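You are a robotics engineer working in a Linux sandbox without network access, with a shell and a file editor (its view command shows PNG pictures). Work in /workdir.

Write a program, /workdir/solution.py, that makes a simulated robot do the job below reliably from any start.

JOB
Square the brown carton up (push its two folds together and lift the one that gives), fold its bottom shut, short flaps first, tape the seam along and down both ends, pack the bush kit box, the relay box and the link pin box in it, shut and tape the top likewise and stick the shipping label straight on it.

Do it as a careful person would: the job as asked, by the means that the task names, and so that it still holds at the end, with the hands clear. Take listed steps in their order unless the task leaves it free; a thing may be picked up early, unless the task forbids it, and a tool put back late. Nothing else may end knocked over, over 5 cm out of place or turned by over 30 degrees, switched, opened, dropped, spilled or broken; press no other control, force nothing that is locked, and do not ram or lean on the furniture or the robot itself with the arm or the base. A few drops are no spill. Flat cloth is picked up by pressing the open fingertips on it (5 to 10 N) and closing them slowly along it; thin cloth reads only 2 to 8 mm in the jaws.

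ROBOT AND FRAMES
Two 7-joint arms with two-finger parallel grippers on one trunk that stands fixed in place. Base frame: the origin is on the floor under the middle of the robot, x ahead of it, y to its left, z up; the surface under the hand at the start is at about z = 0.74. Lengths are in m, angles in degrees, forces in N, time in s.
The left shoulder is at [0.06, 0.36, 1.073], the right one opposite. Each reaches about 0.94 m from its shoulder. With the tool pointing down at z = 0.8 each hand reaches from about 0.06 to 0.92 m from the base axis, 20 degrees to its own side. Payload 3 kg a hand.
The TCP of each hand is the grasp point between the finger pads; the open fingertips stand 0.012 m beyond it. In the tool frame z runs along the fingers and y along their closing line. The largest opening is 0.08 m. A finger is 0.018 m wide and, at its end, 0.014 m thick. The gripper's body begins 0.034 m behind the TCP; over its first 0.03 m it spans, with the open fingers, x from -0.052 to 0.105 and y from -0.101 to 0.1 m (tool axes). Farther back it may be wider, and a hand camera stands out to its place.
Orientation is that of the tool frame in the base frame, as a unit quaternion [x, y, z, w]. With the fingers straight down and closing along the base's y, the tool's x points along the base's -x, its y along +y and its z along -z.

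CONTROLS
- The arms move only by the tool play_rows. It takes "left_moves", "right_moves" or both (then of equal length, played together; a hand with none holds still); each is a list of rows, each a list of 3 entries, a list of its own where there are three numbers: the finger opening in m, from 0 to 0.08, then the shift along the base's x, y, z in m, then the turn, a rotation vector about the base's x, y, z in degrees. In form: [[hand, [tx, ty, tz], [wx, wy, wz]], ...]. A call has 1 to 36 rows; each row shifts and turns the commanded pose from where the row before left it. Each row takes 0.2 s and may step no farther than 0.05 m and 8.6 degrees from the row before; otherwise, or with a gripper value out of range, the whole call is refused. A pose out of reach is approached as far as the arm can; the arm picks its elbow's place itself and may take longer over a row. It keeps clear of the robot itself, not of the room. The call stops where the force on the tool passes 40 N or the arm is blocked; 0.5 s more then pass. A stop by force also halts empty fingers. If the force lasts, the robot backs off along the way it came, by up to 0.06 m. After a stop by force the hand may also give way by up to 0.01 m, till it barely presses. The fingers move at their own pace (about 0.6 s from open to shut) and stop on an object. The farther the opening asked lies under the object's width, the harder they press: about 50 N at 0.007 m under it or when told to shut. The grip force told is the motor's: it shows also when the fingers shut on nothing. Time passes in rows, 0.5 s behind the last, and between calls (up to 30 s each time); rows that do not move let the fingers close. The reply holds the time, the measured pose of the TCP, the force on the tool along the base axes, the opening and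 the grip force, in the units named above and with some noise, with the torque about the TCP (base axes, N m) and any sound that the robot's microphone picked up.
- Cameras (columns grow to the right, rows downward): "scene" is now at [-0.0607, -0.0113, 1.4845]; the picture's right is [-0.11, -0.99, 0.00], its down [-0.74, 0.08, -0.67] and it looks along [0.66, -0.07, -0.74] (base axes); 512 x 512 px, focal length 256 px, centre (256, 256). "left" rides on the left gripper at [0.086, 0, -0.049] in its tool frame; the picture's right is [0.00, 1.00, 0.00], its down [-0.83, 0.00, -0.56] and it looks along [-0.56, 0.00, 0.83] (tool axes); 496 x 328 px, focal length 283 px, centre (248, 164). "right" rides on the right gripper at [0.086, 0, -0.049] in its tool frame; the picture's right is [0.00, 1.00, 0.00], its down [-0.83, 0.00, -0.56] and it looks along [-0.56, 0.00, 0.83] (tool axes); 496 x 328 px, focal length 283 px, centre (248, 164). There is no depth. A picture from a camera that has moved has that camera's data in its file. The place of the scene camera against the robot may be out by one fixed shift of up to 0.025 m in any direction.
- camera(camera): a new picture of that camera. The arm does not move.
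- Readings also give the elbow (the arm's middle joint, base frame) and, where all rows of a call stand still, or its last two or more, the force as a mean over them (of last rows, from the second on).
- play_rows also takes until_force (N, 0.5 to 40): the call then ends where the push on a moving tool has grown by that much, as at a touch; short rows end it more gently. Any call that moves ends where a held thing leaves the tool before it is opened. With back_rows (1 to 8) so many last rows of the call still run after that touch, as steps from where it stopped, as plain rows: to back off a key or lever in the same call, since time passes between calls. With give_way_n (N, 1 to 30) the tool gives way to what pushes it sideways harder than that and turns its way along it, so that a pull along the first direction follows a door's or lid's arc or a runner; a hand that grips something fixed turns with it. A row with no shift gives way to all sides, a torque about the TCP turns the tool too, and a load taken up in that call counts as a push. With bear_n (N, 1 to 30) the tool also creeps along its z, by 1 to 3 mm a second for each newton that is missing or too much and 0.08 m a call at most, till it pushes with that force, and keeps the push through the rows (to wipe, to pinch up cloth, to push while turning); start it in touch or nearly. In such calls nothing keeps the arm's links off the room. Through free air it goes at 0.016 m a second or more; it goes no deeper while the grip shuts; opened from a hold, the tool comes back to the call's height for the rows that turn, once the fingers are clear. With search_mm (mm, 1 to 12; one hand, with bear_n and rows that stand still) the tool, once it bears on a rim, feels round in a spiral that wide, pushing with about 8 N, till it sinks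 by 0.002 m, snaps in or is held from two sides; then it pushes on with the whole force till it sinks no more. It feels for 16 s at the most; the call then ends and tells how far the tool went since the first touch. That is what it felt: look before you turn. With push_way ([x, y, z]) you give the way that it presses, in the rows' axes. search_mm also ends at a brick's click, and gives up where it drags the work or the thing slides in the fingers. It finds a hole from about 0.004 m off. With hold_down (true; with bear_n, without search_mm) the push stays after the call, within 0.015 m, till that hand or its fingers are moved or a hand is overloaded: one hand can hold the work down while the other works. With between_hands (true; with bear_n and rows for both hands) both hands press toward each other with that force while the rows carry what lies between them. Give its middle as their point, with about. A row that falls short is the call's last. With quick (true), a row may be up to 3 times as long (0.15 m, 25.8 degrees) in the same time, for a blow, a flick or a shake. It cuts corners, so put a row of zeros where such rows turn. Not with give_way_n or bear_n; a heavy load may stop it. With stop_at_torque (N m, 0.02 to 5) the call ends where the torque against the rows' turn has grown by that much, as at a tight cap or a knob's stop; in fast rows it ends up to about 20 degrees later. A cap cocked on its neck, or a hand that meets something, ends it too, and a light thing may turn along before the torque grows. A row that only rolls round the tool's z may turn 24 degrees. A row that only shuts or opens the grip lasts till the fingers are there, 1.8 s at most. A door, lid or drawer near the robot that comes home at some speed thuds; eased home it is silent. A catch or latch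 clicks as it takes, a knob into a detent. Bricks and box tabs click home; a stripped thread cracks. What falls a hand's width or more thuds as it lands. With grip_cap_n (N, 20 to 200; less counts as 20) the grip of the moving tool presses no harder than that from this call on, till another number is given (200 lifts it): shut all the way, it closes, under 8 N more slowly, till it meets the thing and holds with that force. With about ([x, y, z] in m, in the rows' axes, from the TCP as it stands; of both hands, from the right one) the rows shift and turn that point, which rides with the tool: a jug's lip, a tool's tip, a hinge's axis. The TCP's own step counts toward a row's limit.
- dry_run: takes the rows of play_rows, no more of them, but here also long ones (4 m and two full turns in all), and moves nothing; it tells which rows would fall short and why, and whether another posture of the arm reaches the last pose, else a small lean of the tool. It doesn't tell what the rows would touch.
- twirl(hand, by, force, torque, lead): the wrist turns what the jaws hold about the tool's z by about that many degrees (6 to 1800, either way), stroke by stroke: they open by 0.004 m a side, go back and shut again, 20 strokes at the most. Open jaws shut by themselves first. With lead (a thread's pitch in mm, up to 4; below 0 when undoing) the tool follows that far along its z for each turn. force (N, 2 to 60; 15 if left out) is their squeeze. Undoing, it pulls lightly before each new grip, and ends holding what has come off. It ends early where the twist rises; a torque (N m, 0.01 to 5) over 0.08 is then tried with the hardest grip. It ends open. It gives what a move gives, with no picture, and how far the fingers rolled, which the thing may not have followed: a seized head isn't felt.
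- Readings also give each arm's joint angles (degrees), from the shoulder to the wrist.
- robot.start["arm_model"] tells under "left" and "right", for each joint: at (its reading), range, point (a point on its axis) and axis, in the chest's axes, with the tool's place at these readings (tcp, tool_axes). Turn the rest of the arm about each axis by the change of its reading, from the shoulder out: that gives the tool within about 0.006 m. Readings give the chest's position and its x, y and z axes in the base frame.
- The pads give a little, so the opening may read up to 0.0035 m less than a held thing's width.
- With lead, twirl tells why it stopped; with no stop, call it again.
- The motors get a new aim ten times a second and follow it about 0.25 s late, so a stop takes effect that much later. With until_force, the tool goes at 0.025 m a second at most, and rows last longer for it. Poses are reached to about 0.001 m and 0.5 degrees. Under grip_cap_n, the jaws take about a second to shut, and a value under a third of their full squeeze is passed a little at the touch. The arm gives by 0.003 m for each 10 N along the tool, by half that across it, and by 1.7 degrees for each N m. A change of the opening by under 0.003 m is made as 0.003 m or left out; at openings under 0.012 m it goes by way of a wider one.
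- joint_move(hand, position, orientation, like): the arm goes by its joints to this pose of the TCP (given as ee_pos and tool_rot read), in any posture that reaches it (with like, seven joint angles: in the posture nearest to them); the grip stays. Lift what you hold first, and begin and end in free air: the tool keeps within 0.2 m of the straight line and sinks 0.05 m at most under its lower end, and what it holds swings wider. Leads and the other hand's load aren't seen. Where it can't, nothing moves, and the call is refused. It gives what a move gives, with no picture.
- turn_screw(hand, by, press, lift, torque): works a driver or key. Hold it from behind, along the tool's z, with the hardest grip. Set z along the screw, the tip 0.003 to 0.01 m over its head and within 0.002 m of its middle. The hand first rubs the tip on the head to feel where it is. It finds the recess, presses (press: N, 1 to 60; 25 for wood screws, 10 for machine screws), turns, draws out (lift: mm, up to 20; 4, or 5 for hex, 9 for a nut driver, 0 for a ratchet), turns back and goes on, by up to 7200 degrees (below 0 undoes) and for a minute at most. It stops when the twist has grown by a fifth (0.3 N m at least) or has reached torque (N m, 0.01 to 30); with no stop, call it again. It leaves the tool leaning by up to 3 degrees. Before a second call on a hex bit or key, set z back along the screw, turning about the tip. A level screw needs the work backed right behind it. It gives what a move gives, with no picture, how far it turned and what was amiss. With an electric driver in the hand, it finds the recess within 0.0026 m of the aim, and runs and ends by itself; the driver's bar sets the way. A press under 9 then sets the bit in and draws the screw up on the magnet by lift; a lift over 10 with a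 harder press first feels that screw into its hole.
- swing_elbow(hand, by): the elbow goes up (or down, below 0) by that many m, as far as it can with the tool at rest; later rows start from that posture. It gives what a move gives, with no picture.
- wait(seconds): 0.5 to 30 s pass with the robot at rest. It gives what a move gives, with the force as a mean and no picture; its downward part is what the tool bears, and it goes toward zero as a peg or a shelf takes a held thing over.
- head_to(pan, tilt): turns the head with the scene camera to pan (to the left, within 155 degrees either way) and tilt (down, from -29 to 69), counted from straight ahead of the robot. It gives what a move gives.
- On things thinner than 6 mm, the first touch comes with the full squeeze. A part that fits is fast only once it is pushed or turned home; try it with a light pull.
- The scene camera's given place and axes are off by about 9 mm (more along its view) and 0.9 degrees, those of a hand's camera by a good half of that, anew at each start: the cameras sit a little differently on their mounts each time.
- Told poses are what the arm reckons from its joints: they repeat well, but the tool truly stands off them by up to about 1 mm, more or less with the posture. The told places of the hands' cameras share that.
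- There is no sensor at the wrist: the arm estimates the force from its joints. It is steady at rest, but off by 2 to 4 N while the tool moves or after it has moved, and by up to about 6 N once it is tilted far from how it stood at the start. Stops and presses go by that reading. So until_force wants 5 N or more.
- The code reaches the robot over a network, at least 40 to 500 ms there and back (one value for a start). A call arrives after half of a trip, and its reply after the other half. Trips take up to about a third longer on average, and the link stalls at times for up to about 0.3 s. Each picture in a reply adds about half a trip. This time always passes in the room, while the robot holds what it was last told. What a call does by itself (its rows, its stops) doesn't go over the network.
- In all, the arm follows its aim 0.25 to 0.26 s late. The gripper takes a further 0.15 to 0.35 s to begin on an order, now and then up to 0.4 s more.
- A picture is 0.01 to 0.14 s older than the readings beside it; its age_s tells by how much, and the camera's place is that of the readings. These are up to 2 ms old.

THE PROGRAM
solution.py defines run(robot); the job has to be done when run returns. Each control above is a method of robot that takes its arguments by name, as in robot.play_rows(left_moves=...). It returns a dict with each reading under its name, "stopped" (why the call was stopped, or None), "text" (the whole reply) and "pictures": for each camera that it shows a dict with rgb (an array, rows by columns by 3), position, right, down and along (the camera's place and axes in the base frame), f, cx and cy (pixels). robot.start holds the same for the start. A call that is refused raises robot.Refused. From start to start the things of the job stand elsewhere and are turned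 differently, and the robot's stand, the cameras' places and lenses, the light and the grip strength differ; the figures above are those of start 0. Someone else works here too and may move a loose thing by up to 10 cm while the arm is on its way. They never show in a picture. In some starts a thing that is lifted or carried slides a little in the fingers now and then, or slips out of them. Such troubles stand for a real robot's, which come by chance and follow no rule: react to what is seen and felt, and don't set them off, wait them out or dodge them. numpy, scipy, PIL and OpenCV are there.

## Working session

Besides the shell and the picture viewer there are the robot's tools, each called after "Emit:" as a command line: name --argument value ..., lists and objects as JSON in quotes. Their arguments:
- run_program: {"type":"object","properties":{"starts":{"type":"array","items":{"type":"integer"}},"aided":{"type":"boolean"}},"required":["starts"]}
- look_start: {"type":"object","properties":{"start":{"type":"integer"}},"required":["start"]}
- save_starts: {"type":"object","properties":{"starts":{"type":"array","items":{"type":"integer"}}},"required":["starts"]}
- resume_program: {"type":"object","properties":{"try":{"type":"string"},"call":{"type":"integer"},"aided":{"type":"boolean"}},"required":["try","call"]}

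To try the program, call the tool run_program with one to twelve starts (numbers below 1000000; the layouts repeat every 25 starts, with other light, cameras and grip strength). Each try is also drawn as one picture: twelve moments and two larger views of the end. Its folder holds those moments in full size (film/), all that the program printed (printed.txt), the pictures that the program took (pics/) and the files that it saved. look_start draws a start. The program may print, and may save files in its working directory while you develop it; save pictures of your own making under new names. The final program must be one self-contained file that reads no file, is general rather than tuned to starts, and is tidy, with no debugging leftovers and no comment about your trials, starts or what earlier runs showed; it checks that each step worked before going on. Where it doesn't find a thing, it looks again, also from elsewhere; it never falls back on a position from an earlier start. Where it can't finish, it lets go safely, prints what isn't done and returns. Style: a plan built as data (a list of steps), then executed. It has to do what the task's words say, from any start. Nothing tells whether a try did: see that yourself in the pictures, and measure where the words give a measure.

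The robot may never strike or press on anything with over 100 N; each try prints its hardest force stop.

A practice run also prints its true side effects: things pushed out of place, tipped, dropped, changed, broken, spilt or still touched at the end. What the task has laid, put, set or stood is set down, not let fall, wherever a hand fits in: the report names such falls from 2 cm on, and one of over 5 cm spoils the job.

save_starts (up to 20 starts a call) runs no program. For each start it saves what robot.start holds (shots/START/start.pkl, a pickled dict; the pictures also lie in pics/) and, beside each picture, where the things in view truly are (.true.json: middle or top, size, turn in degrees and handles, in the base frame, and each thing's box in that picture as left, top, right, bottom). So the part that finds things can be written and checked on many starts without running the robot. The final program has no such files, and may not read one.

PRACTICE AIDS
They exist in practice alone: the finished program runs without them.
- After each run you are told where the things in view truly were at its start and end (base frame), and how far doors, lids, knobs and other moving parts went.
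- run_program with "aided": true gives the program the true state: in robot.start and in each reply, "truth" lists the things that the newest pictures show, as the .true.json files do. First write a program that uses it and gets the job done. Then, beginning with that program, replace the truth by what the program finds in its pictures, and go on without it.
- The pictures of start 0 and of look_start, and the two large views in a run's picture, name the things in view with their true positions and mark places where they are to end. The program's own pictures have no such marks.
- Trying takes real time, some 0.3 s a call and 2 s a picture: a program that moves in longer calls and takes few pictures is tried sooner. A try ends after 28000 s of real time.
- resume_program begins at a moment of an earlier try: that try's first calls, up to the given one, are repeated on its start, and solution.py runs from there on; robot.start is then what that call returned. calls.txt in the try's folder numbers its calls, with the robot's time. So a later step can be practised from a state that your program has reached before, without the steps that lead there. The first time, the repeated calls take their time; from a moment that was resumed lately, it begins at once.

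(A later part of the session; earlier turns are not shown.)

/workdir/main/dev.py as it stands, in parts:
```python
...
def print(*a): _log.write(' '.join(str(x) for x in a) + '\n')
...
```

View /workdir/view/a.png

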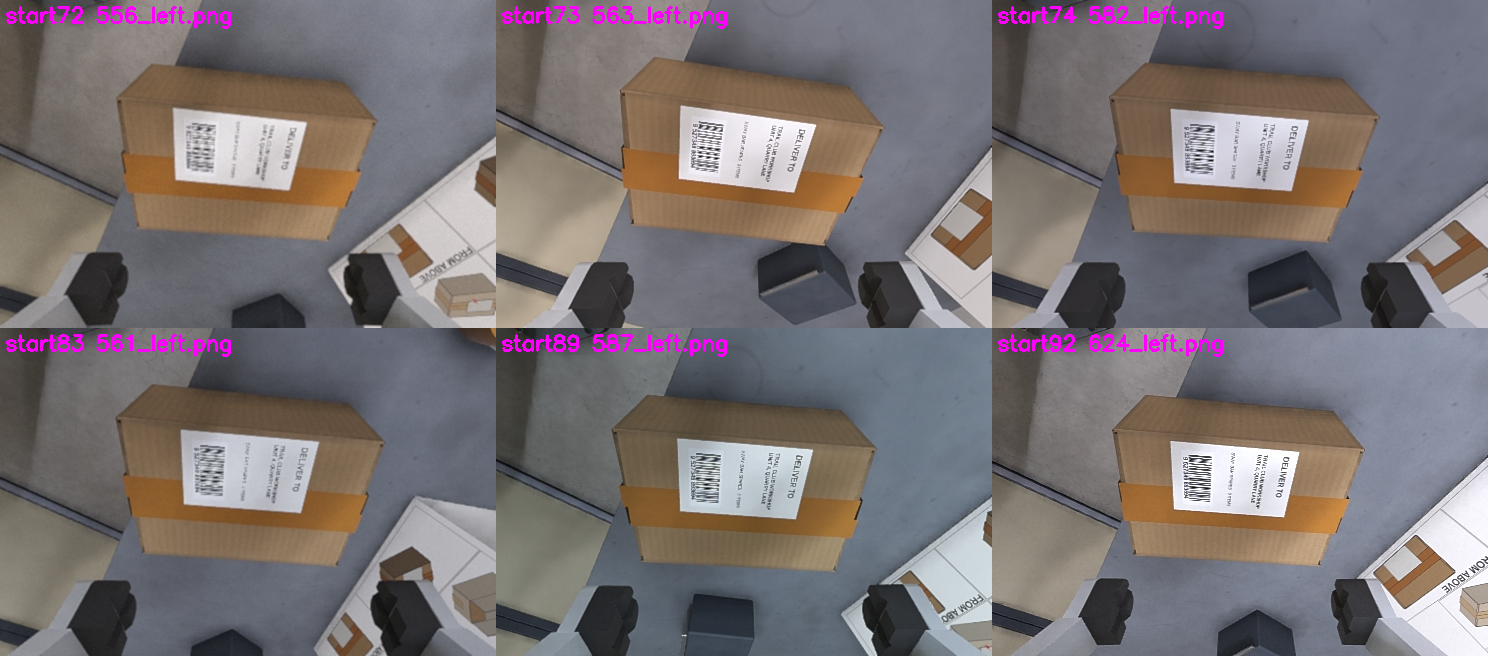

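Emit:
run_program --starts '[75,76,77,78,79,80,81,82,84,85,86,87]'

```text
start 75: the program ran to its end; ended at 1493 s after 619 calls; force stops 0; side effects: none; picture: runs/119_start75/film.png
truly, at the start (base frame, m): brown carton middle [0.715, 0.066, 0.742], turned -97.0 degrees; bush kit box middle [0.807, -0.333, 0.758], turned 5.0 degrees; brown carton inside top [0.671, 0.071, 0.818], turned -97.0 degrees; relay box middle [0.65, 0.245, 0.758], turned -128.0 degrees; link pin box middle [0.824, 0.265, 0.755], turned -10.0 degrees; shipping label middle [0.933, -0.275, 0.815], turned -71.0 degrees; brown carton left bottom flap middle [0.635, 0.111, 0.748], turned to 0.0 degrees (shut 90.0, open 0.0); red tape gun middle [0.818, 0.395, 0.769], turned -4.0 degrees; brown carton left wall middle [0.719, 0.101, 0.748], turned to 2.0 degrees (shut 90.0, open 0.0); brown carton front bottom flap middle [0.627, 0.076, 0.742], turned to 0.0 degrees (shut 90.0, open 0.0); brown carton left top flap middle [0.804, 0.09, 0.748], turned to 0.0 degrees (shut 90.0, open 0.0); brown carton front top flap middle [0.803, 0.055, 0.742], turned to 0.0 degrees (shut 90.0, open 0.0); brown carton back bottom flap middle [0.609, -0.072, 0.751], turned to 0.0 degrees (shut 90.0, open 0.0)
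truly, at the end (base frame, m): brown carton middle [0.713, 0.035, 0.792], turned -155.0 degrees; shipping label middle [0.662, 0.133, 0.845], turned -66.0 degrees; brown carton back top flap middle [0.662, 0.139, 0.843], turned to 90.2 degrees (shut 90.0, open 0.0); brown carton back wall middle [0.646, 0.173, 0.792], turned to 91.0 degrees (shut 90.0, open 0.0)
truly, parts that move: brown carton left bottom flap turns from 90 (shut) to 0 (open) degrees: 0 at the start, 0 to 95.4 on the way, 89.7 at the end; brown carton left wall turns from 90 (shut) to 0 (open) degrees: 2 at the start, 2 to 135 on the way, 89 at the end; brown carton front bottom flap turns from 90 (shut) to 0 (open) degrees: 0 at the start, 0 to 90.3 on the way, 90 at the end; brown carton left top flap turns from 90 (shut) to 0 (open) degrees: 0 at the start, 0 to 94.4 on the way, 89.9 at the end; brown carton front top flap turns from 90 (shut) to 0 (open) degrees: 0 at the start, -45.6 to 90.3 on the way, 90.2 at the end; brown carton back bottom flap turns from 90 (shut) to 0 (open) degrees: 0 at the start, -1 to 90.3 on the way, 90 at the end; brown carton right top flap turns from 90 (shut) to 0 (open) degrees: -0 at the start, -0 to 94.8 on the way, 89.9 at the end; brown carton back wall turns from 90 (shut) to 0 (open) degrees: 178 at the start, 45 to 178 on the way, 91 at the end
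Could not tape the bottom: stopped in row 6 (left hand): the held thing left the tool; the commanded pose is now the measured one
Could not tape the bottom: stopped in row 4 (left hand): the held thing left the tool; the commanded pose is now the measured one
Could not pack the link pin box: stopped in row 7 (left hand): the held thing left the tool; the commanded pose is now the measured one
Could not pack the link pin box: stopped in row 14 (left hand): the held thing left the tool; the commanded pose is now the measured one
All done.

start 76: the program ran to its end; ended at 1178 s after 534 calls; force stops 1, the hardest at 40 N; side effects: none; picture: runs/119_start76/film.png
truly, at the start (base frame, m): brown carton middle [0.707, 0.105, 0.742], turned -92.0 degrees; bush kit box middle [0.68, -0.255, 0.758], turned -146.0 degrees; brown carton inside top [0.662, 0.106, 0.818], turned -92.0 degrees; relay box middle [0.68, 0.294, 0.758], turned -75.0 degrees; link pin box middle [0.918, 0.277, 0.755], turned 4.0 degrees; shipping label middle [0.803, -0.258, 0.815], turned -80.0 degrees; brown carton left bottom flap middle [0.623, 0.143, 0.748], turned to 0.0 degrees (shut 90.0, open 0.0); brown carton front bottom flap middle [0.618, 0.108, 0.742], turned to 0.0 degrees (shut 90.0, open 0.0); brown carton right bottom flap middle [0.614, -0.077, 0.744], turned to -0.0 degrees (shut 90.0, open 0.0); brown carton back bottom flap middle [0.612, -0.042, 0.751], turned to 0.0 degrees (shut 90.0, open 0.0); brown carton left wall middle [0.708, 0.14, 0.748], turned to 2.0 degrees (shut 90.0, open 0.0); brown carton back wall middle [0.7, -0.045, 0.751], turned to 178.0 degrees (shut 90.0, open 0.0); label feeder middle [0.829, -0.254, 0.777], turned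 -80.0 degrees; brown carton left top flap middle [0.793, 0.136, 0.748], turned to 0.0 degrees (shut 90.0, open 0.0); brown carton back top flap middle [0.789, -0.049, 0.751], turned to 0.0 degrees (shut 90.0, open 0.0); brown carton front top flap middle [0.795, 0.101, 0.742], turned to 0.0 degrees (shut 90.0, open 0.0)
truly, at the end (base frame, m): brown carton middle [0.713, -0.027, 0.792], turned -155.0 degrees; shipping label middle [0.661, 0.072, 0.845], turned -65.0 degrees
truly, parts that move: brown carton left bottom flap turns from 90 (shut) to 0 (open) degrees: 0 at the start, 0 to 95 on the way, 89.7 at the end; brown carton front bottom flap turns from 90 (shut) to 0 (open) degrees: 0 at the start, -1.4 to 90.3 on the way, 90 at the end; brown carton right bottom flap turns from 90 (shut) to 0 (open) degrees: -0 at the start, -0 to 93.3 on the way, 89.7 at the end; brown carton back bottom flap turns from 90 (shut) to 0 (open) degrees: 0 at the start, -1.4 to 90.3 on the way, 90 at the end; brown carton left wall turns from 90 (shut) to 0 (open) degrees: 2 at the start, 2 to 135 on the way, 90.7 at the end; brown carton back wall turns from 90 (shut) to 0 (open) degrees: 178 at the start, 45 to 178 on the way, 89.3 at the end; brown carton left top flap turns from 90 (shut) to 0 (open) degrees: 0 at the start, 0 to 94.5 on the way, 89.9 at the end; brown carton back top flap turns from 90 (shut) to 0 (open) degrees: 0 at the start, -45.9 to 90.3 on the way, 90.2 at the end
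All done.

start 77: the program ran to its end; ended at 1015 s after 513 calls; force stops 0; side effects: none; picture: runs/119_start77/film.png
truly, at the start (base frame, m): brown carton middle [0.708, -0.01, 0.742], turned -110.0 degrees; bush kit box middle [0.64, -0.34, 0.758], turned 31.0 degrees; brown carton inside top [0.666, 0.006, 0.818], turned -110.0 degrees; relay box middle [0.593, 0.193, 0.758], turned -116.0 degrees; link pin box middle [0.7, 0.194, 0.755], turned -161.0 degrees; shipping label middle [0.825, -0.307, 0.815], turned -117.0 degrees; brown carton right bottom flap middle [0.564, -0.154, 0.744], turned to -0.0 degrees (shut 90.0, open 0.0); brown carton back bottom flap middle [0.572, -0.119, 0.751], turned to 0.0 degrees (shut 90.0, open 0.0); brown carton back wall middle [0.656, -0.15, 0.751], turned to 178.0 degrees (shut 90.0, open 0.0); brown carton back top flap middle [0.739, -0.181, 0.751], turned to 0.0 degrees (shut 90.0, open 0.0); red tape gun middle [0.782, 0.352, 0.769], turned -8.0 degrees; brown carton left bottom flap middle [0.641, 0.053, 0.748], turned to 0.0 degrees (shut 90.0, open 0.0); brown carton front bottom flap middle [0.625, 0.021, 0.742], turned to 0.0 degrees (shut 90.0, open 0.0); brown carton left wall middle [0.72, 0.023, 0.748], turned to 2.0 degrees (shut 90.0, open 0.0); label feeder middle [0.848, -0.319, 0.777], turned -117.0 degrees; brown carton front top flap middle [0.791, -0.041, 0.742], turned to 0.0 degrees (shut 90.0, open 0.0)
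truly, at the end (base frame, m): brown carton middle [0.692, -0.037, 0.792], turned -155.0 degrees; shipping label middle [0.641, 0.061, 0.845], turned -66.0 degrees
truly, parts that move: brown carton right bottom flap turns from 90 (shut) to 0 (open) degrees: -0 at the start, -0 to 93.4 on the way, 89.7 at the end; brown carton back bottom flap turns from 90 (shut) to 0 (open) degrees: 0 at the start, -1.5 to 90.3 on the way, 90 at the end; brown carton back wall turns from 90 (shut) to 0 (open) degrees: 178 at the start, 45 to 178 on the way, 89.4 at the end; brown carton back top flap turns from 90 (shut) to 0 (open) degrees: 0 at the start, -45.7 to 90.3 on the way, 90.2 at the end; brown carton left bottom flap turns from 90 (shut) to 0 (open) degrees: 0 at the start, 0 to 94.9 on the way, 89.7 at the end; brown carton front bottom flap turns from 90 (shut) to 0 (open) degrees: 0 at the start, -1.5 to 90.3 on the way, 90 at the end; brown carton left wall turns from 90 (shut) to 0 (open) degrees: 2 at the start, 2 to 135 on the way, 90.6 at the end; brown carton front top flap turns from 90 (shut) to 0 (open) degrees: 0 at the start, -46.1 to 90.3 on the way, 90.2 at the end
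All done.

start 78: the program ran to its end; ended at 1191 s after 582 calls; force stops 0; side effects: none; picture: runs/119_start78/film.png
truly, at the start (base frame, m): brown carton middle [0.759, -0.018, 0.742], turned -93.0 degrees; bush kit box middle [0.616, -0.405, 0.758], turned -141.0 degrees; brown carton inside top [0.715, -0.015, 0.818], turned -93.0 degrees; relay box middle [0.592, 0.154, 0.758], turned -124.0 degrees; link pin box middle [0.802, 0.137, 0.755], turned -1.0 degrees; shipping label middle [0.761, -0.36, 0.815], turned -107.0 degrees; brown carton left bottom flap middle [0.676, 0.022, 0.748], turned to 0.0 degrees (shut 90.0, open 0.0); brown carton right bottom flap middle [0.665, -0.198, 0.744], turned to -0.0 degrees (shut 90.0, open 0.0); brown carton front bottom flap middle [0.671, -0.013, 0.742], turned to 0.0 degrees (shut 90.0, open 0.0); brown carton back bottom flap middle [0.663, -0.163, 0.751], turned to 0.0 degrees (shut 90.0, open 0.0); label feeder middle [0.786, -0.367, 0.777], turned -107.0 degrees; brown carton left wall middle [0.761, 0.018, 0.748], turned to 2.0 degrees (shut 90.0, open 0.0); red tape gun middle [0.777, 0.302, 0.769], turned 13.0 degrees; brown carton back wall middle [0.752, -0.167, 0.751], turned to 178.0 degrees (shut 90.0, open 0.0); brown carton left top flap middle [0.846, 0.013, 0.748], turned to 0.0 degrees (shut 90.0, open 0.0)
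truly, at the end (base frame, m): brown carton middle [0.692, -0.046, 0.792], turned -155.0 degrees; shipping label middle [0.642, 0.052, 0.845], turned -66.0 degrees; label feeder middle [0.786, -0.367, 0.777], turned -107.0 degrees
truly, parts that move: brown carton left bottom flap turns from 90 (shut) to 0 (open) degrees: 0 at the start, 0 to 93.9 on the way, 89.7 at the end; brown carton right bottom flap turns from 90 (shut) to 0 (open) degrees: -0 at the start, -0 to 93.9 on the way, 89.7 at the end; brown carton front bottom flap turns from 90 (shut) to 0 (open) degrees: 0 at the start, 0 to 90.3 on the way, 90 at the end; brown carton back bottom flap turns from 90 (shut) to 0 (open) degrees: 0 at the start, -0.5 to 90.3 on the way, 90 at the end; brown carton left wall turns from 90 (shut) to 0 (open) degrees: 2 at the start, 2 to 135 on the way, 90.3 at the end; brown carton back wall turns from 90 (shut) to 0 (open) degrees: 178 at the start, 45 to 178 on the way, 89.7 at the end; brown carton left top flap turns from 90 (shut) to 0 (open) degrees: 0 at the start, -0.5 to 94.3 on the way, 89.9 at the end; brown carton front top flap turns from 90 (shut) to 0 (open) degrees: 0 at the start, -46 to 90.3 on the way, 90.2 at the end
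Could not move the boxes out of the way: the left arm does not reach
Could not move the boxes out of the way: the left arm does not reach
Could not pack the relay box: the relay box is not in the fingers
All done.

start 79: the program ran to its end; ended at 1166 s after 525 calls; force stops 0; side effects: none; picture: runs/119_start79/film.png
truly, at the start (base frame, m): brown carton middle [0.74, 0.127, 0.742], turned -90.0 degrees; bush kit box middle [0.668, -0.238, 0.758], turned -120.0 degrees; brown carton inside top [0.695, 0.127, 0.818], turned -90.0 degrees; relay box middle [0.574, 0.24, 0.758], turned 89.0 degrees; link pin box middle [0.898, 0.127, 0.755], turned 98.0 degrees; shipping label middle [0.8, -0.292, 0.815], turned -70.0 degrees; brown carton left bottom flap middle [0.655, 0.162, 0.748], turned to 0.0 degrees (shut 90.0, open 0.0); brown carton front bottom flap middle [0.651, 0.127, 0.742], turned to 0.0 degrees (shut 90.0, open 0.0); brown carton left wall middle [0.739, 0.163, 0.748], turned to 2.0 degrees (shut 90.0, open 0.0); label feeder middle [0.824, -0.284, 0.777], turned -70.0 degrees; red tape gun middle [0.783, 0.401, 0.769], turned -6.0 degrees; brown carton left top flap middle [0.824, 0.163, 0.748], turned to 0.0 degrees (shut 90.0, open 0.0); brown carton right bottom flap middle [0.656, -0.058, 0.744], turned to -0.0 degrees (shut 90.0, open 0.0); brown carton back bottom flap middle [0.652, -0.023, 0.751], turned to 0.0 degrees (shut 90.0, open 0.0); brown carton right wall middle [0.741, -0.058, 0.744], turned to 2.0 degrees (shut 90.0, open 0.0); brown carton front top flap middle [0.829, 0.128, 0.742], turned to 0.0 degrees (shut 90.0, open 0.0)
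truly, at the end (base frame, m): brown carton middle [0.693, -0.038, 0.792], turned -155.0 degrees; shipping label middle [0.641, 0.062, 0.845], turned -66.0 degrees
truly, parts that move: brown carton left bottom flap turns from 90 (shut) to 0 (open) degrees: 0 at the start, 0 to 94.7 on the way, 89.7 at the end; brown carton front bottom flap turns from 90 (shut) to 0 (open) degrees: 0 at the start, 0 to 90.3 on the way, 90 at the end; brown carton left wall turns from 90 (shut) to 0 (open) degrees: 2 at the start, 2 to 135 on the way, 90.5 at the end; brown carton left top flap turns from 90 (shut) to 0 (open) degrees: 0 at the start, -1.5 to 94.5 on the way, 89.9 at the end; brown carton right bottom flap turns from 90 (shut) to 0 (open) degrees: -0 at the start, -0 to 93.9 on the way, 89.7 at the end; brown carton back bottom flap turns from 90 (shut) to 0 (open) degrees: 0 at the start, -0.5 to 90.3 on the way, 90 at the end; brown carton right wall turns from 90 (shut) to 0 (open) degrees: 2 at the start, 2 to 135 on the way, 90.5 at the end; brown carton front top flap turns from 90 (shut) to 0 (open) degrees: 0 at the start, -45.9 to 90.3 on the way, 90.2 at the end
All done.

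start 80: the program ran to its end; ended at 1124 s after 566 calls; force stops 0; side effects: none; picture: runs/119_start80/film.png
truly, at the start (base frame, m): bush kit box middle [0.716, -0.376, 0.758], turned -42.0 degrees; brown carton inside top [0.689, 0.017, 0.818], turned -104.0 degrees; relay box middle [0.681, 0.198, 0.758], turned 94.0 degrees; link pin box middle [0.77, 0.194, 0.755], turned 25.0 degrees; shipping label middle [0.853, -0.294, 0.815], turned -112.0 degrees; brown carton left bottom flap middle [0.658, 0.061, 0.748], turned to 0.0 degrees (shut 90.0, open 0.0); brown carton front bottom flap middle [0.646, 0.028, 0.742], turned to 0.0 degrees (shut 90.0, open 0.0); brown carton right bottom flap middle [0.604, -0.153, 0.744], turned to -0.0 degrees (shut 90.0, open 0.0); brown carton back bottom flap middle [0.609, -0.118, 0.751], turned to 0.0 degrees (shut 90.0, open 0.0); brown carton left wall middle [0.74, 0.04, 0.748], turned to 2.0 degrees (shut 90.0, open 0.0); brown carton right wall middle [0.686, -0.174, 0.744], turned to 2.0 degrees (shut 90.0, open 0.0); brown carton back wall middle [0.695, -0.139, 0.751], turned to 178.0 degrees (shut 90.0, open 0.0); red tape gun middle [0.76, 0.341, 0.769], turned 11.0 degrees; brown carton left top flap middle [0.823, 0.019, 0.748], turned to 0.0 degrees (shut 90.0, open 0.0); brown carton back top flap middle [0.781, -0.161, 0.751], turned to 0.0 degrees (shut 90.0, open 0.0); brown carton front top flap middle [0.818, -0.016, 0.742], turned to 0.0 degrees (shut 90.0, open 0.0)
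truly, at the end (base frame, m): brown carton middle [0.69, -0.037, 0.792], turned -155.0 degrees; shipping label middle [0.64, 0.061, 0.845], turned -64.0 degrees
truly, parts that move: brown carton left bottom flap turns from 90 (shut) to 0 (open) degrees: 0 at the start, 0 to 94.9 on the way, 89.7 at the end; brown carton front bottom flap turns from 90 (shut) to 0 (open) degrees: 0 at the start, 0 to 90.3 on the way, 90 at the end; brown carton right bottom flap turns from 90 (shut) to 0 (open) degrees: -0 at the start, -0 to 93.5 on the way, 89.7 at the end; brown carton back bottom flap turns from 90 (shut) to 0 (open) degrees: 0 at the start, -0.4 to 90.3 on the way, 90 at the end; brown carton left wall turns from 90 (shut) to 0 (open) degrees: 2 at the start, 2 to 135 on the way, 91.4 at the end; brown carton right wall turns from 90 (shut) to 0 (open) degrees: 2 at the start, 2 to 99.3 on the way, 91.4 at the end; brown carton back wall turns from 90 (shut) to 0 (open) degrees: 178 at the start, 45 to 178 on the way, 88.6 at the end; brown carton left top flap turns from 90 (shut) to 0 (open) degrees: 0 at the start, -0.4 to 95.1 on the way, 89.9 at the end
Could not pack the relay box: stopped in row 4 (left hand): the held thing left the tool; the commanded pose is now the measured one
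Could not tape the top: stopped in row 4 (left hand): the held thing left the tool; the commanded pose is now the measured one
All done.

start 81: the program ran to its end; ended at 1150 s after 518 calls; force stops 1, the hardest at 40 N; side effects: none; picture: runs/119_start81/film.png
truly, at the start (base frame, m): brown carton middle [0.705, -0.018, 0.742], turned -108.0 degrees; bush kit box middle [0.62, -0.328, 0.758], turned 90.0 degrees; brown carton inside top [0.662, -0.004, 0.818], turned -108.0 degrees; relay box middle [0.757, 0.19, 0.758], turned 26.0 degrees; link pin box middle [0.892, 0.073, 0.755], turned -82.0 degrees; shipping label middle [0.873, -0.231, 0.815], turned -65.0 degrees; brown carton right bottom flap middle [0.566, -0.167, 0.744], turned to -0.0 degrees (shut 90.0, open 0.0); brown carton back bottom flap middle [0.574, -0.133, 0.751], turned to 0.0 degrees (shut 90.0, open 0.0); brown carton right wall middle [0.647, -0.194, 0.744], turned to 2.0 degrees (shut 90.0, open 0.0); brown carton back wall middle [0.658, -0.16, 0.751], turned to 178.0 degrees (shut 90.0, open 0.0); brown carton back top flap middle [0.742, -0.188, 0.751], turned to 0.0 degrees (shut 90.0, open 0.0); brown carton left bottom flap middle [0.635, 0.042, 0.748], turned to 0.0 degrees (shut 90.0, open 0.0); brown carton left wall middle [0.716, 0.016, 0.748], turned to 2.0 degrees (shut 90.0, open 0.0); brown carton front bottom flap middle [0.62, 0.01, 0.742], turned to 0.0 degrees (shut 90.0, open 0.0); red tape gun middle [0.8, 0.335, 0.769], turned -4.0 degrees; brown carton left top flap middle [0.796, -0.011, 0.748], turned to 0.0 degrees (shut 90.0, open 0.0)
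truly, at the end (base frame, m): brown carton middle [0.691, -0.038, 0.792], turned -154.0 degrees; shipping label middle [0.639, 0.061, 0.845], turned -64.0 degrees
truly, parts that move: brown carton right bottom flap turns from 90 (shut) to 0 (open) degrees: -0 at the start, -0 to 93 on the way, 89.7 at the end; brown carton back bottom flap turns from 90 (shut) to 0 (open) degrees: 0 at the start, -1.4 to 90.3 on the way, 90 at the end; brown carton right wall turns from 90 (shut) to 0 (open) degrees: 2 at the start, 2 to 99.1 on the way, 90.6 at the end; brown carton back wall turns from 90 (shut) to 0 (open) degrees: 178 at the start, 45 to 178 on the way, 89.4 at the end; brown carton back top flap turns from 90 (shut) to 0 (open) degrees: 0 at the start, -46.3 to 90.3 on the way, 90.2 at the end; brown carton left bottom flap turns from 90 (shut) to 0 (open) degrees: 0 at the start, 0 to 95.2 on the way, 89.7 at the end; brown carton left wall turns from 90 (shut) to 0 (open) degrees: 2 at the start, 2 to 135 on the way, 90.6 at the end; brown carton front bottom flap turns from 90 (shut) to 0 (open) degrees: 0 at the start, -1.3 to 90.3 on the way, 90 at the end
Could not move the boxes out of the way: the fingers met something
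All done.

start 82: the program ran to its end; ended at 1172 s after 575 calls; force stops 0; side effects: none; picture: runs/119_start82/film.png
truly, at the start (base frame, m): brown carton middle [0.713, 0.007, 0.742], turned -88.0 degrees; bush kit box middle [0.741, -0.321, 0.758], turned 164.0 degrees; brown carton inside top [0.669, 0.006, 0.818], turned -88.0 degrees; relay box middle [0.657, 0.203, 0.758], turned 73.0 degrees; link pin box middle [0.779, 0.197, 0.755], turned 21.0 degrees; shipping label middle [0.886, -0.306, 0.815], turned -120.0 degrees; brown carton back bottom flap middle [0.63, -0.146, 0.751], turned to 0.0 degrees (shut 90.0, open 0.0); brown carton left bottom flap middle [0.627, 0.039, 0.748], turned to 0.0 degrees (shut 90.0, open 0.0); brown carton left wall middle [0.712, 0.042, 0.748], turned to 2.0 degrees (shut 90.0, open 0.0); brown carton back wall middle [0.719, -0.142, 0.751], turned to 178.0 degrees (shut 90.0, open 0.0); brown carton front bottom flap middle [0.625, 0.004, 0.742], turned to 0.0 degrees (shut 90.0, open 0.0); red tape gun middle [0.842, 0.358, 0.769], turned -10.0 degrees; brown carton left top flap middle [0.797, 0.046, 0.748], turned to 0.0 degrees (shut 90.0, open 0.0)
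truly, at the end (base frame, m): brown carton middle [0.706, -0.036, 0.792], turned -154.0 degrees; shipping label middle [0.655, 0.062, 0.845], turned -65.0 degrees
truly, parts that move: brown carton back bottom flap turns from 90 (shut) to 0 (open) degrees: 0 at the start, -1.5 to 90.3 on the way, 90 at the end; brown carton left bottom flap turns from 90 (shut) to 0 (open) degrees: 0 at the start, 0 to 95.5 on the way, 89.7 at the end; brown carton left wall turns from 90 (shut) to 0 (open) degrees: 2 at the start, 2 to 135 on the way, 90.6 at the end; brown carton back wall turns from 90 (shut) to 0 (open) degrees: 178 at the start, 45 to 178 on the way, 89.4 at the end; brown carton front bottom flap turns from 90 (shut) to 0 (open) degrees: 0 at the start, -1.5 to 90.3 on the way, 90 at the end; brown carton left top flap turns from 90 (shut) to 0 (open) degrees: 0 at the start, -0.8 to 95.3 on the way, 89.9 at the end; brown carton front top flap turns from 90 (shut) to 0 (open) degrees: 0 at the start, -46.2 to 90.3 on the way, 90.2 at the end; brown carton back top flap turns from 90 (shut) to 0 (open) degrees: 0 at the start, -45.8 to 90.3 on the way, 90.3 at the end
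Could not pack the bush kit box: stopped in row 13 (right hand): the held thing left the tool; the commanded pose is now the measured one
Could not pack the link pin box: stopped in row 6 (left hand): the held thing left the tool; the commanded pose is now the measured one
All done.

start 84: the program ran to its end; ended at 1003 s after 502 calls; force stops 0; side effects: none; picture: runs/119_start84/film.png
truly, at the start (base frame, m): brown carton middle [0.715, -0.119, 0.742], turned -94.0 degrees; bush kit box middle [0.677, -0.531, 0.758], turned 90.0 degrees; brown carton inside top [0.67, -0.115, 0.818], turned -94.0 degrees; relay box middle [0.593, 0.052, 0.758], turned 12.0 degrees; link pin box middle [0.7, 0.07, 0.755], turned -28.0 degrees; shipping label middle [0.825, -0.477, 0.815], turned -90.0 degrees; brown carton left bottom flap middle [0.632, -0.077, 0.748], turned to 0.0 degrees (shut 90.0, open 0.0); brown carton front bottom flap middle [0.626, -0.112, 0.742], turned to 0.0 degrees (shut 90.0, open 0.0); brown carton left wall middle [0.717, -0.084, 0.748], turned to 2.0 degrees (shut 90.0, open 0.0); brown carton left top flap middle [0.802, -0.09, 0.748], turned to 0.0 degrees (shut 90.0, open 0.0); red tape gun middle [0.848, 0.199, 0.769], turned -6.0 degrees; brown carton front top flap middle [0.803, -0.125, 0.742], turned to 0.0 degrees (shut 90.0, open 0.0); brown carton back bottom flap middle [0.615, -0.262, 0.751], turned to 0.0 degrees (shut 90.0, open 0.0)
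truly, at the end (base frame, m): brown carton middle [0.661, -0.059, 0.792], turned -156.0 degrees; shipping label middle [0.611, 0.041, 0.845], turned -66.0 degrees
truly, parts that move: brown carton left bottom flap turns from 90 (shut) to 0 (open) degrees: 0 at the start, 0 to 95.2 on the way, 89.7 at the end; brown carton front bottom flap turns from 90 (shut) to 0 (open) degrees: 0 at the start, -1.5 to 90.3 on the way, 90 at the end; brown carton left wall turns from 90 (shut) to 0 (open) degrees: 2 at the start, 2 to 135 on the way, 90.5 at the end; brown carton left top flap turns from 90 (shut) to 0 (open) degrees: 0 at the start, -2.9 to 94.8 on the way, 89.9 at the end; brown carton front top flap turns from 90 (shut) to 0 (open) degrees: 0 at the start, -46.1 to 90.3 on the way, 90.2 at the end; brown carton back bottom flap turns from 90 (shut) to 0 (open) degrees: 0 at the start, -1.5 to 90.3 on the way, 90 at the end; brown carton right bottom flap turns from 90 (shut) to 0 (open) degrees: -0 at the start, -0 to 93 on the way, 89.7 at the end; brown carton right wall turns from 90 (shut) to 0 (open) degrees: 2 at the start, 2 to 98.8 on the way, 90.5 at the end
All done.

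start 85: the program ran to its end; ended at 1425 s after 662 calls; force stops 0; side effects: none; picture: runs/119_start85/film.png
truly, at the start (base frame, m): bush kit box middle [0.65, -0.236, 0.758], turned -101.0 degrees; brown carton inside top [0.669, 0.137, 0.818], turned -101.0 degrees; relay box middle [0.551, 0.264, 0.758], turned -89.0 degrees; link pin box middle [0.85, 0.27, 0.755], turned -7.0 degrees; shipping label middle [0.884, -0.195, 0.815], turned -68.0 degrees; brown carton right bottom flap middle [0.596, -0.038, 0.744], turned to -0.0 degrees (shut 90.0, open 0.0); brown carton left bottom flap middle [0.636, 0.178, 0.748], turned to 0.0 degrees (shut 90.0, open 0.0); brown carton back bottom flap middle [0.598, -0.003, 0.751], turned to 0.0 degrees (shut 90.0, open 0.0); brown carton front bottom flap middle [0.625, 0.145, 0.742], turned to 0.0 degrees (shut 90.0, open 0.0); brown carton right wall middle [0.679, -0.054, 0.744], turned to 2.0 degrees (shut 90.0, open 0.0); brown carton left wall middle [0.719, 0.163, 0.748], turned to 2.0 degrees (shut 90.0, open 0.0); brown carton back wall middle [0.685, -0.019, 0.751], turned to 178.0 degrees (shut 90.0, open 0.0); red tape gun middle [0.717, 0.443, 0.769], turned 4.0 degrees; brown carton left top flap middle [0.803, 0.147, 0.748], turned to 0.0 degrees (shut 90.0, open 0.0); brown carton back top flap middle [0.773, -0.035, 0.751], turned to 0.0 degrees (shut 90.0, open 0.0); brown carton front top flap middle [0.8, 0.112, 0.742], turned to 0.0 degrees (shut 90.0, open 0.0)
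truly, at the end (base frame, m): brown carton middle [0.691, -0.038, 0.792], turned -155.0 degrees; shipping label middle [0.641, 0.062, 0.845], turned -65.0 degrees; red tape gun middle [0.721, 0.445, 0.769], turned 4.0 degrees
truly, parts that move: brown carton right bottom flap turns from 90 (shut) to 0 (open) degrees: -0 at the start, -0 to 93.6 on the way, 89.7 at the end; brown carton left bottom flap turns from 90 (shut) to 0 (open) degrees: 0 at the start, 0 to 94.9 on the way, 89.7 at the end; brown carton back bottom flap turns from 90 (shut) to 0 (open) degrees: 0 at the start, -1.6 to 90.3 on the way, 90 at the end; brown carton front bottom flap turns from 90 (shut) to 0 (open) degrees: 0 at the start, -1.6 to 90.3 on the way, 90 at the end; brown carton right wall turns from 90 (shut) to 0 (open) degrees: 2 at the start, 2 to 135 on the way, 91 at the end; brown carton left wall turns from 90 (shut) to 0 (open) degrees: 2 at the start, 2 to 135 on the way, 91 at the end; brown carton back wall turns from 90 (shut) to 0 (open) degrees: 178 at the start, 45 to 178 on the way, 89 at the end; brown carton left top flap turns from 90 (shut) to 0 (open) degrees: 0 at the start, -0.3 to 94.6 on the way, 89.9 at the end
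Could not move the boxes out of the way: the bush kit box is not in the fingers
Could not pack the relay box: stopped in row 4 (left hand): the held thing left the tool; the commanded pose is now the measured one
Could not pack the bush kit box: stopped in row 5 (right hand): the held thing left the tool; the commanded pose is now the measured one
Could not pack the link pin box: stopped in row 3 (left hand): the held thing left the tool; the commanded pose is now the measured one
Could not pack the link pin box: stopped in row 4 (left hand): the held thing left the tool; the commanded pose is now the measured one
All done.

start 86: the program ran to its end; ended at 1020 s after 514 calls; force stops 0; side effects: none; picture: runs/119_start86/film.png
truly, at the start (base frame, m): brown carton middle [0.736, 0.005, 0.742], turned -102.0 degrees; bush kit box middle [0.699, -0.332, 0.758], turned -84.0 degrees; brown carton inside top [0.692, 0.015, 0.818], turned -102.0 degrees; relay box middle [0.581, 0.205, 0.758], turned 148.0 degrees; link pin box middle [0.75, 0.209, 0.755], turned -11.0 degrees; shipping label middle [0.881, -0.242, 0.815], turned -116.0 degrees; brown carton back bottom flap middle [0.617, -0.122, 0.751], turned to 0.0 degrees (shut 90.0, open 0.0); red tape gun middle [0.742, 0.353, 0.769], turned -4.0 degrees; brown carton left bottom flap middle [0.66, 0.058, 0.748], turned to 0.0 degrees (shut 90.0, open 0.0); brown carton back wall middle [0.704, -0.141, 0.751], turned to 178.0 degrees (shut 90.0, open 0.0); brown carton front bottom flap middle [0.649, 0.024, 0.742], turned to 0.0 degrees (shut 90.0, open 0.0); brown carton left wall middle [0.743, 0.039, 0.748], turned to 2.0 degrees (shut 90.0, open 0.0); brown carton back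 top flap middle [0.791, -0.16, 0.751], turned to 0.0 degrees (shut 90.0, open 0.0); brown carton left top flap middle [0.826, 0.021, 0.748], turned to 0.0 degrees (shut 90.0, open 0.0); brown carton front top flap middle [0.823, -0.014, 0.742], turned to 0.0 degrees (shut 90.0, open 0.0)
truly, at the end (base frame, m): brown carton middle [0.691, -0.037, 0.792], turned -155.0 degrees; shipping label middle [0.641, 0.062, 0.845], turned -66.0 degrees; red tape gun middle [0.743, 0.352, 0.769], turned -3.0 degrees
truly, parts that move: brown carton back bottom flap turns from 90 (shut) to 0 (open) degrees: 0 at the start, -1.5 to 90.3 on the way, 90 at the end; brown carton left bottom flap turns from 90 (shut) to 0 (open) degrees: 0 at the start, 0 to 95.6 on the way, 89.7 at the end; brown carton back wall turns from 90 (shut) to 0 (open) degrees: 178 at the start, 45 to 178 on the way, 89 at the end; brown carton front bottom flap turns from 90 (shut) to 0 (open) degrees: 0 at the start, -1.3 to 90.3 on the way, 90 at the end; brown carton left wall turns from 90 (shut) to 0 (open) degrees: 2 at the start, 2 to 135 on the way, 91 at the end; brown carton back top flap turns from 90 (shut) to 0 (open) degrees: 0 at the start, -46 to 90.3 on the way, 90.3 at the end; brown carton left top flap turns from 90 (shut) to 0 (open) degrees: 0 at the start, -0.3 to 95.1 on the way, 89.9 at the end; brown carton front top flap turns from 90 (shut) to 0 (open) degrees: 0 at the start, -46.1 to 90.3 on the way, 90.2 at the end
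All done.

start 87: the program ran to its end; ended at 1108 s after 541 calls; force stops 0; side effects: none; picture: runs/119_start87/film.png
truly, at the start (base frame, m): brown carton middle [0.688, 0.038, 0.742], turned -72.0 degrees; bush kit box middle [0.581, -0.306, 0.758], turned -69.0 degrees; brown carton inside top [0.646, 0.024, 0.818], turned -72.0 degrees; relay box middle [0.831, 0.231, 0.758], turned -79.0 degrees; link pin box middle [0.646, 0.229, 0.755], turned 150.0 degrees; shipping label middle [0.708, -0.307, 0.815], turned -77.0 degrees; brown carton left wall middle [0.678, 0.071, 0.748], turned to 2.0 degrees (shut 90.0, open 0.0); label feeder middle [0.733, -0.301, 0.777], turned -77.0 degrees; brown carton left bottom flap middle [0.597, 0.045, 0.748], turned to 0.0 degrees (shut 90.0, open 0.0); brown carton left top flap middle [0.759, 0.097, 0.748], turned to 0.0 degrees (shut 90.0, open 0.0); brown carton front bottom flap middle [0.604, 0.011, 0.742], turned to 0.0 degrees (shut 90.0, open 0.0); brown carton front top flap middle [0.773, 0.064, 0.742], turned to 0.0 degrees (shut 90.0, open 0.0); brown carton back bottom flap middle [0.649, -0.132, 0.751], turned to 0.0 degrees (shut 90.0, open 0.0); red tape gun middle [0.815, 0.367, 0.769], turned -1.0 degrees; brown carton back wall middle [0.733, -0.105, 0.751], turned to 178.0 degrees (shut 90.0, open 0.0); brown carton back top flap middle [0.818, -0.079, 0.751], turned to 0.0 degrees (shut 90.0, open 0.0)
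truly, at the end (base frame, m): brown carton middle [0.691, -0.015, 0.792], turned -155.0 degrees; shipping label middle [0.636, 0.084, 0.845], turned -65.0 degrees; label feeder middle [0.733, -0.301, 0.777], turned -77.0 degrees
truly, parts that move: brown carton left wall turns from 90 (shut) to 0 (open) degrees: 2 at the start, 2 to 135 on the way, 88.7 at the end; brown carton left bottom flap turns from 90 (shut) to 0 (open) degrees: 0 at the start, 0 to 95.3 on the way, 89.7 at the end; brown carton left top flap turns from 90 (shut) to 0 (open) degrees: 0 at the start, -0.2 to 94.4 on the way, 89.9 at the end; brown carton front bottom flap turns from 90 (shut) to 0 (open) degrees: 0 at the start, 0 to 90.3 on the way, 90 at the end; brown carton front top flap turns from 90 (shut) to 0 (open) degrees: 0 at the start, -46 to 90.3 on the way, 90.2 at the end; brown carton back bottom flap turns from 90 (shut) to 0 (open) degrees: 0 at the start, -1 to 90.3 on the way, 90 at the end; brown carton back wall turns from 90 (shut) to 0 (open) degrees: 178 at the start, 45 to 178 on the way, 91.3 at the end; brown carton back top flap turns from 90 (shut) to 0 (open) degrees: 0 at the start, -46.3 to 90.3 on the way, 90.3 at the end
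Could not pack the bush kit box: stopped in row 6 (right hand): the held thing left the tool; the commanded pose is now the measured one
All done.
```

```bash
cd /workdir && md5sum solution.py && tools/F 119 && python -c "
import cv2; im=cv2.imread('view/a.png'); print(im.shape)"
```

```text
ec35502e5cb1856db99032483846529e  solution.py
(1312, 1488, 3)
```

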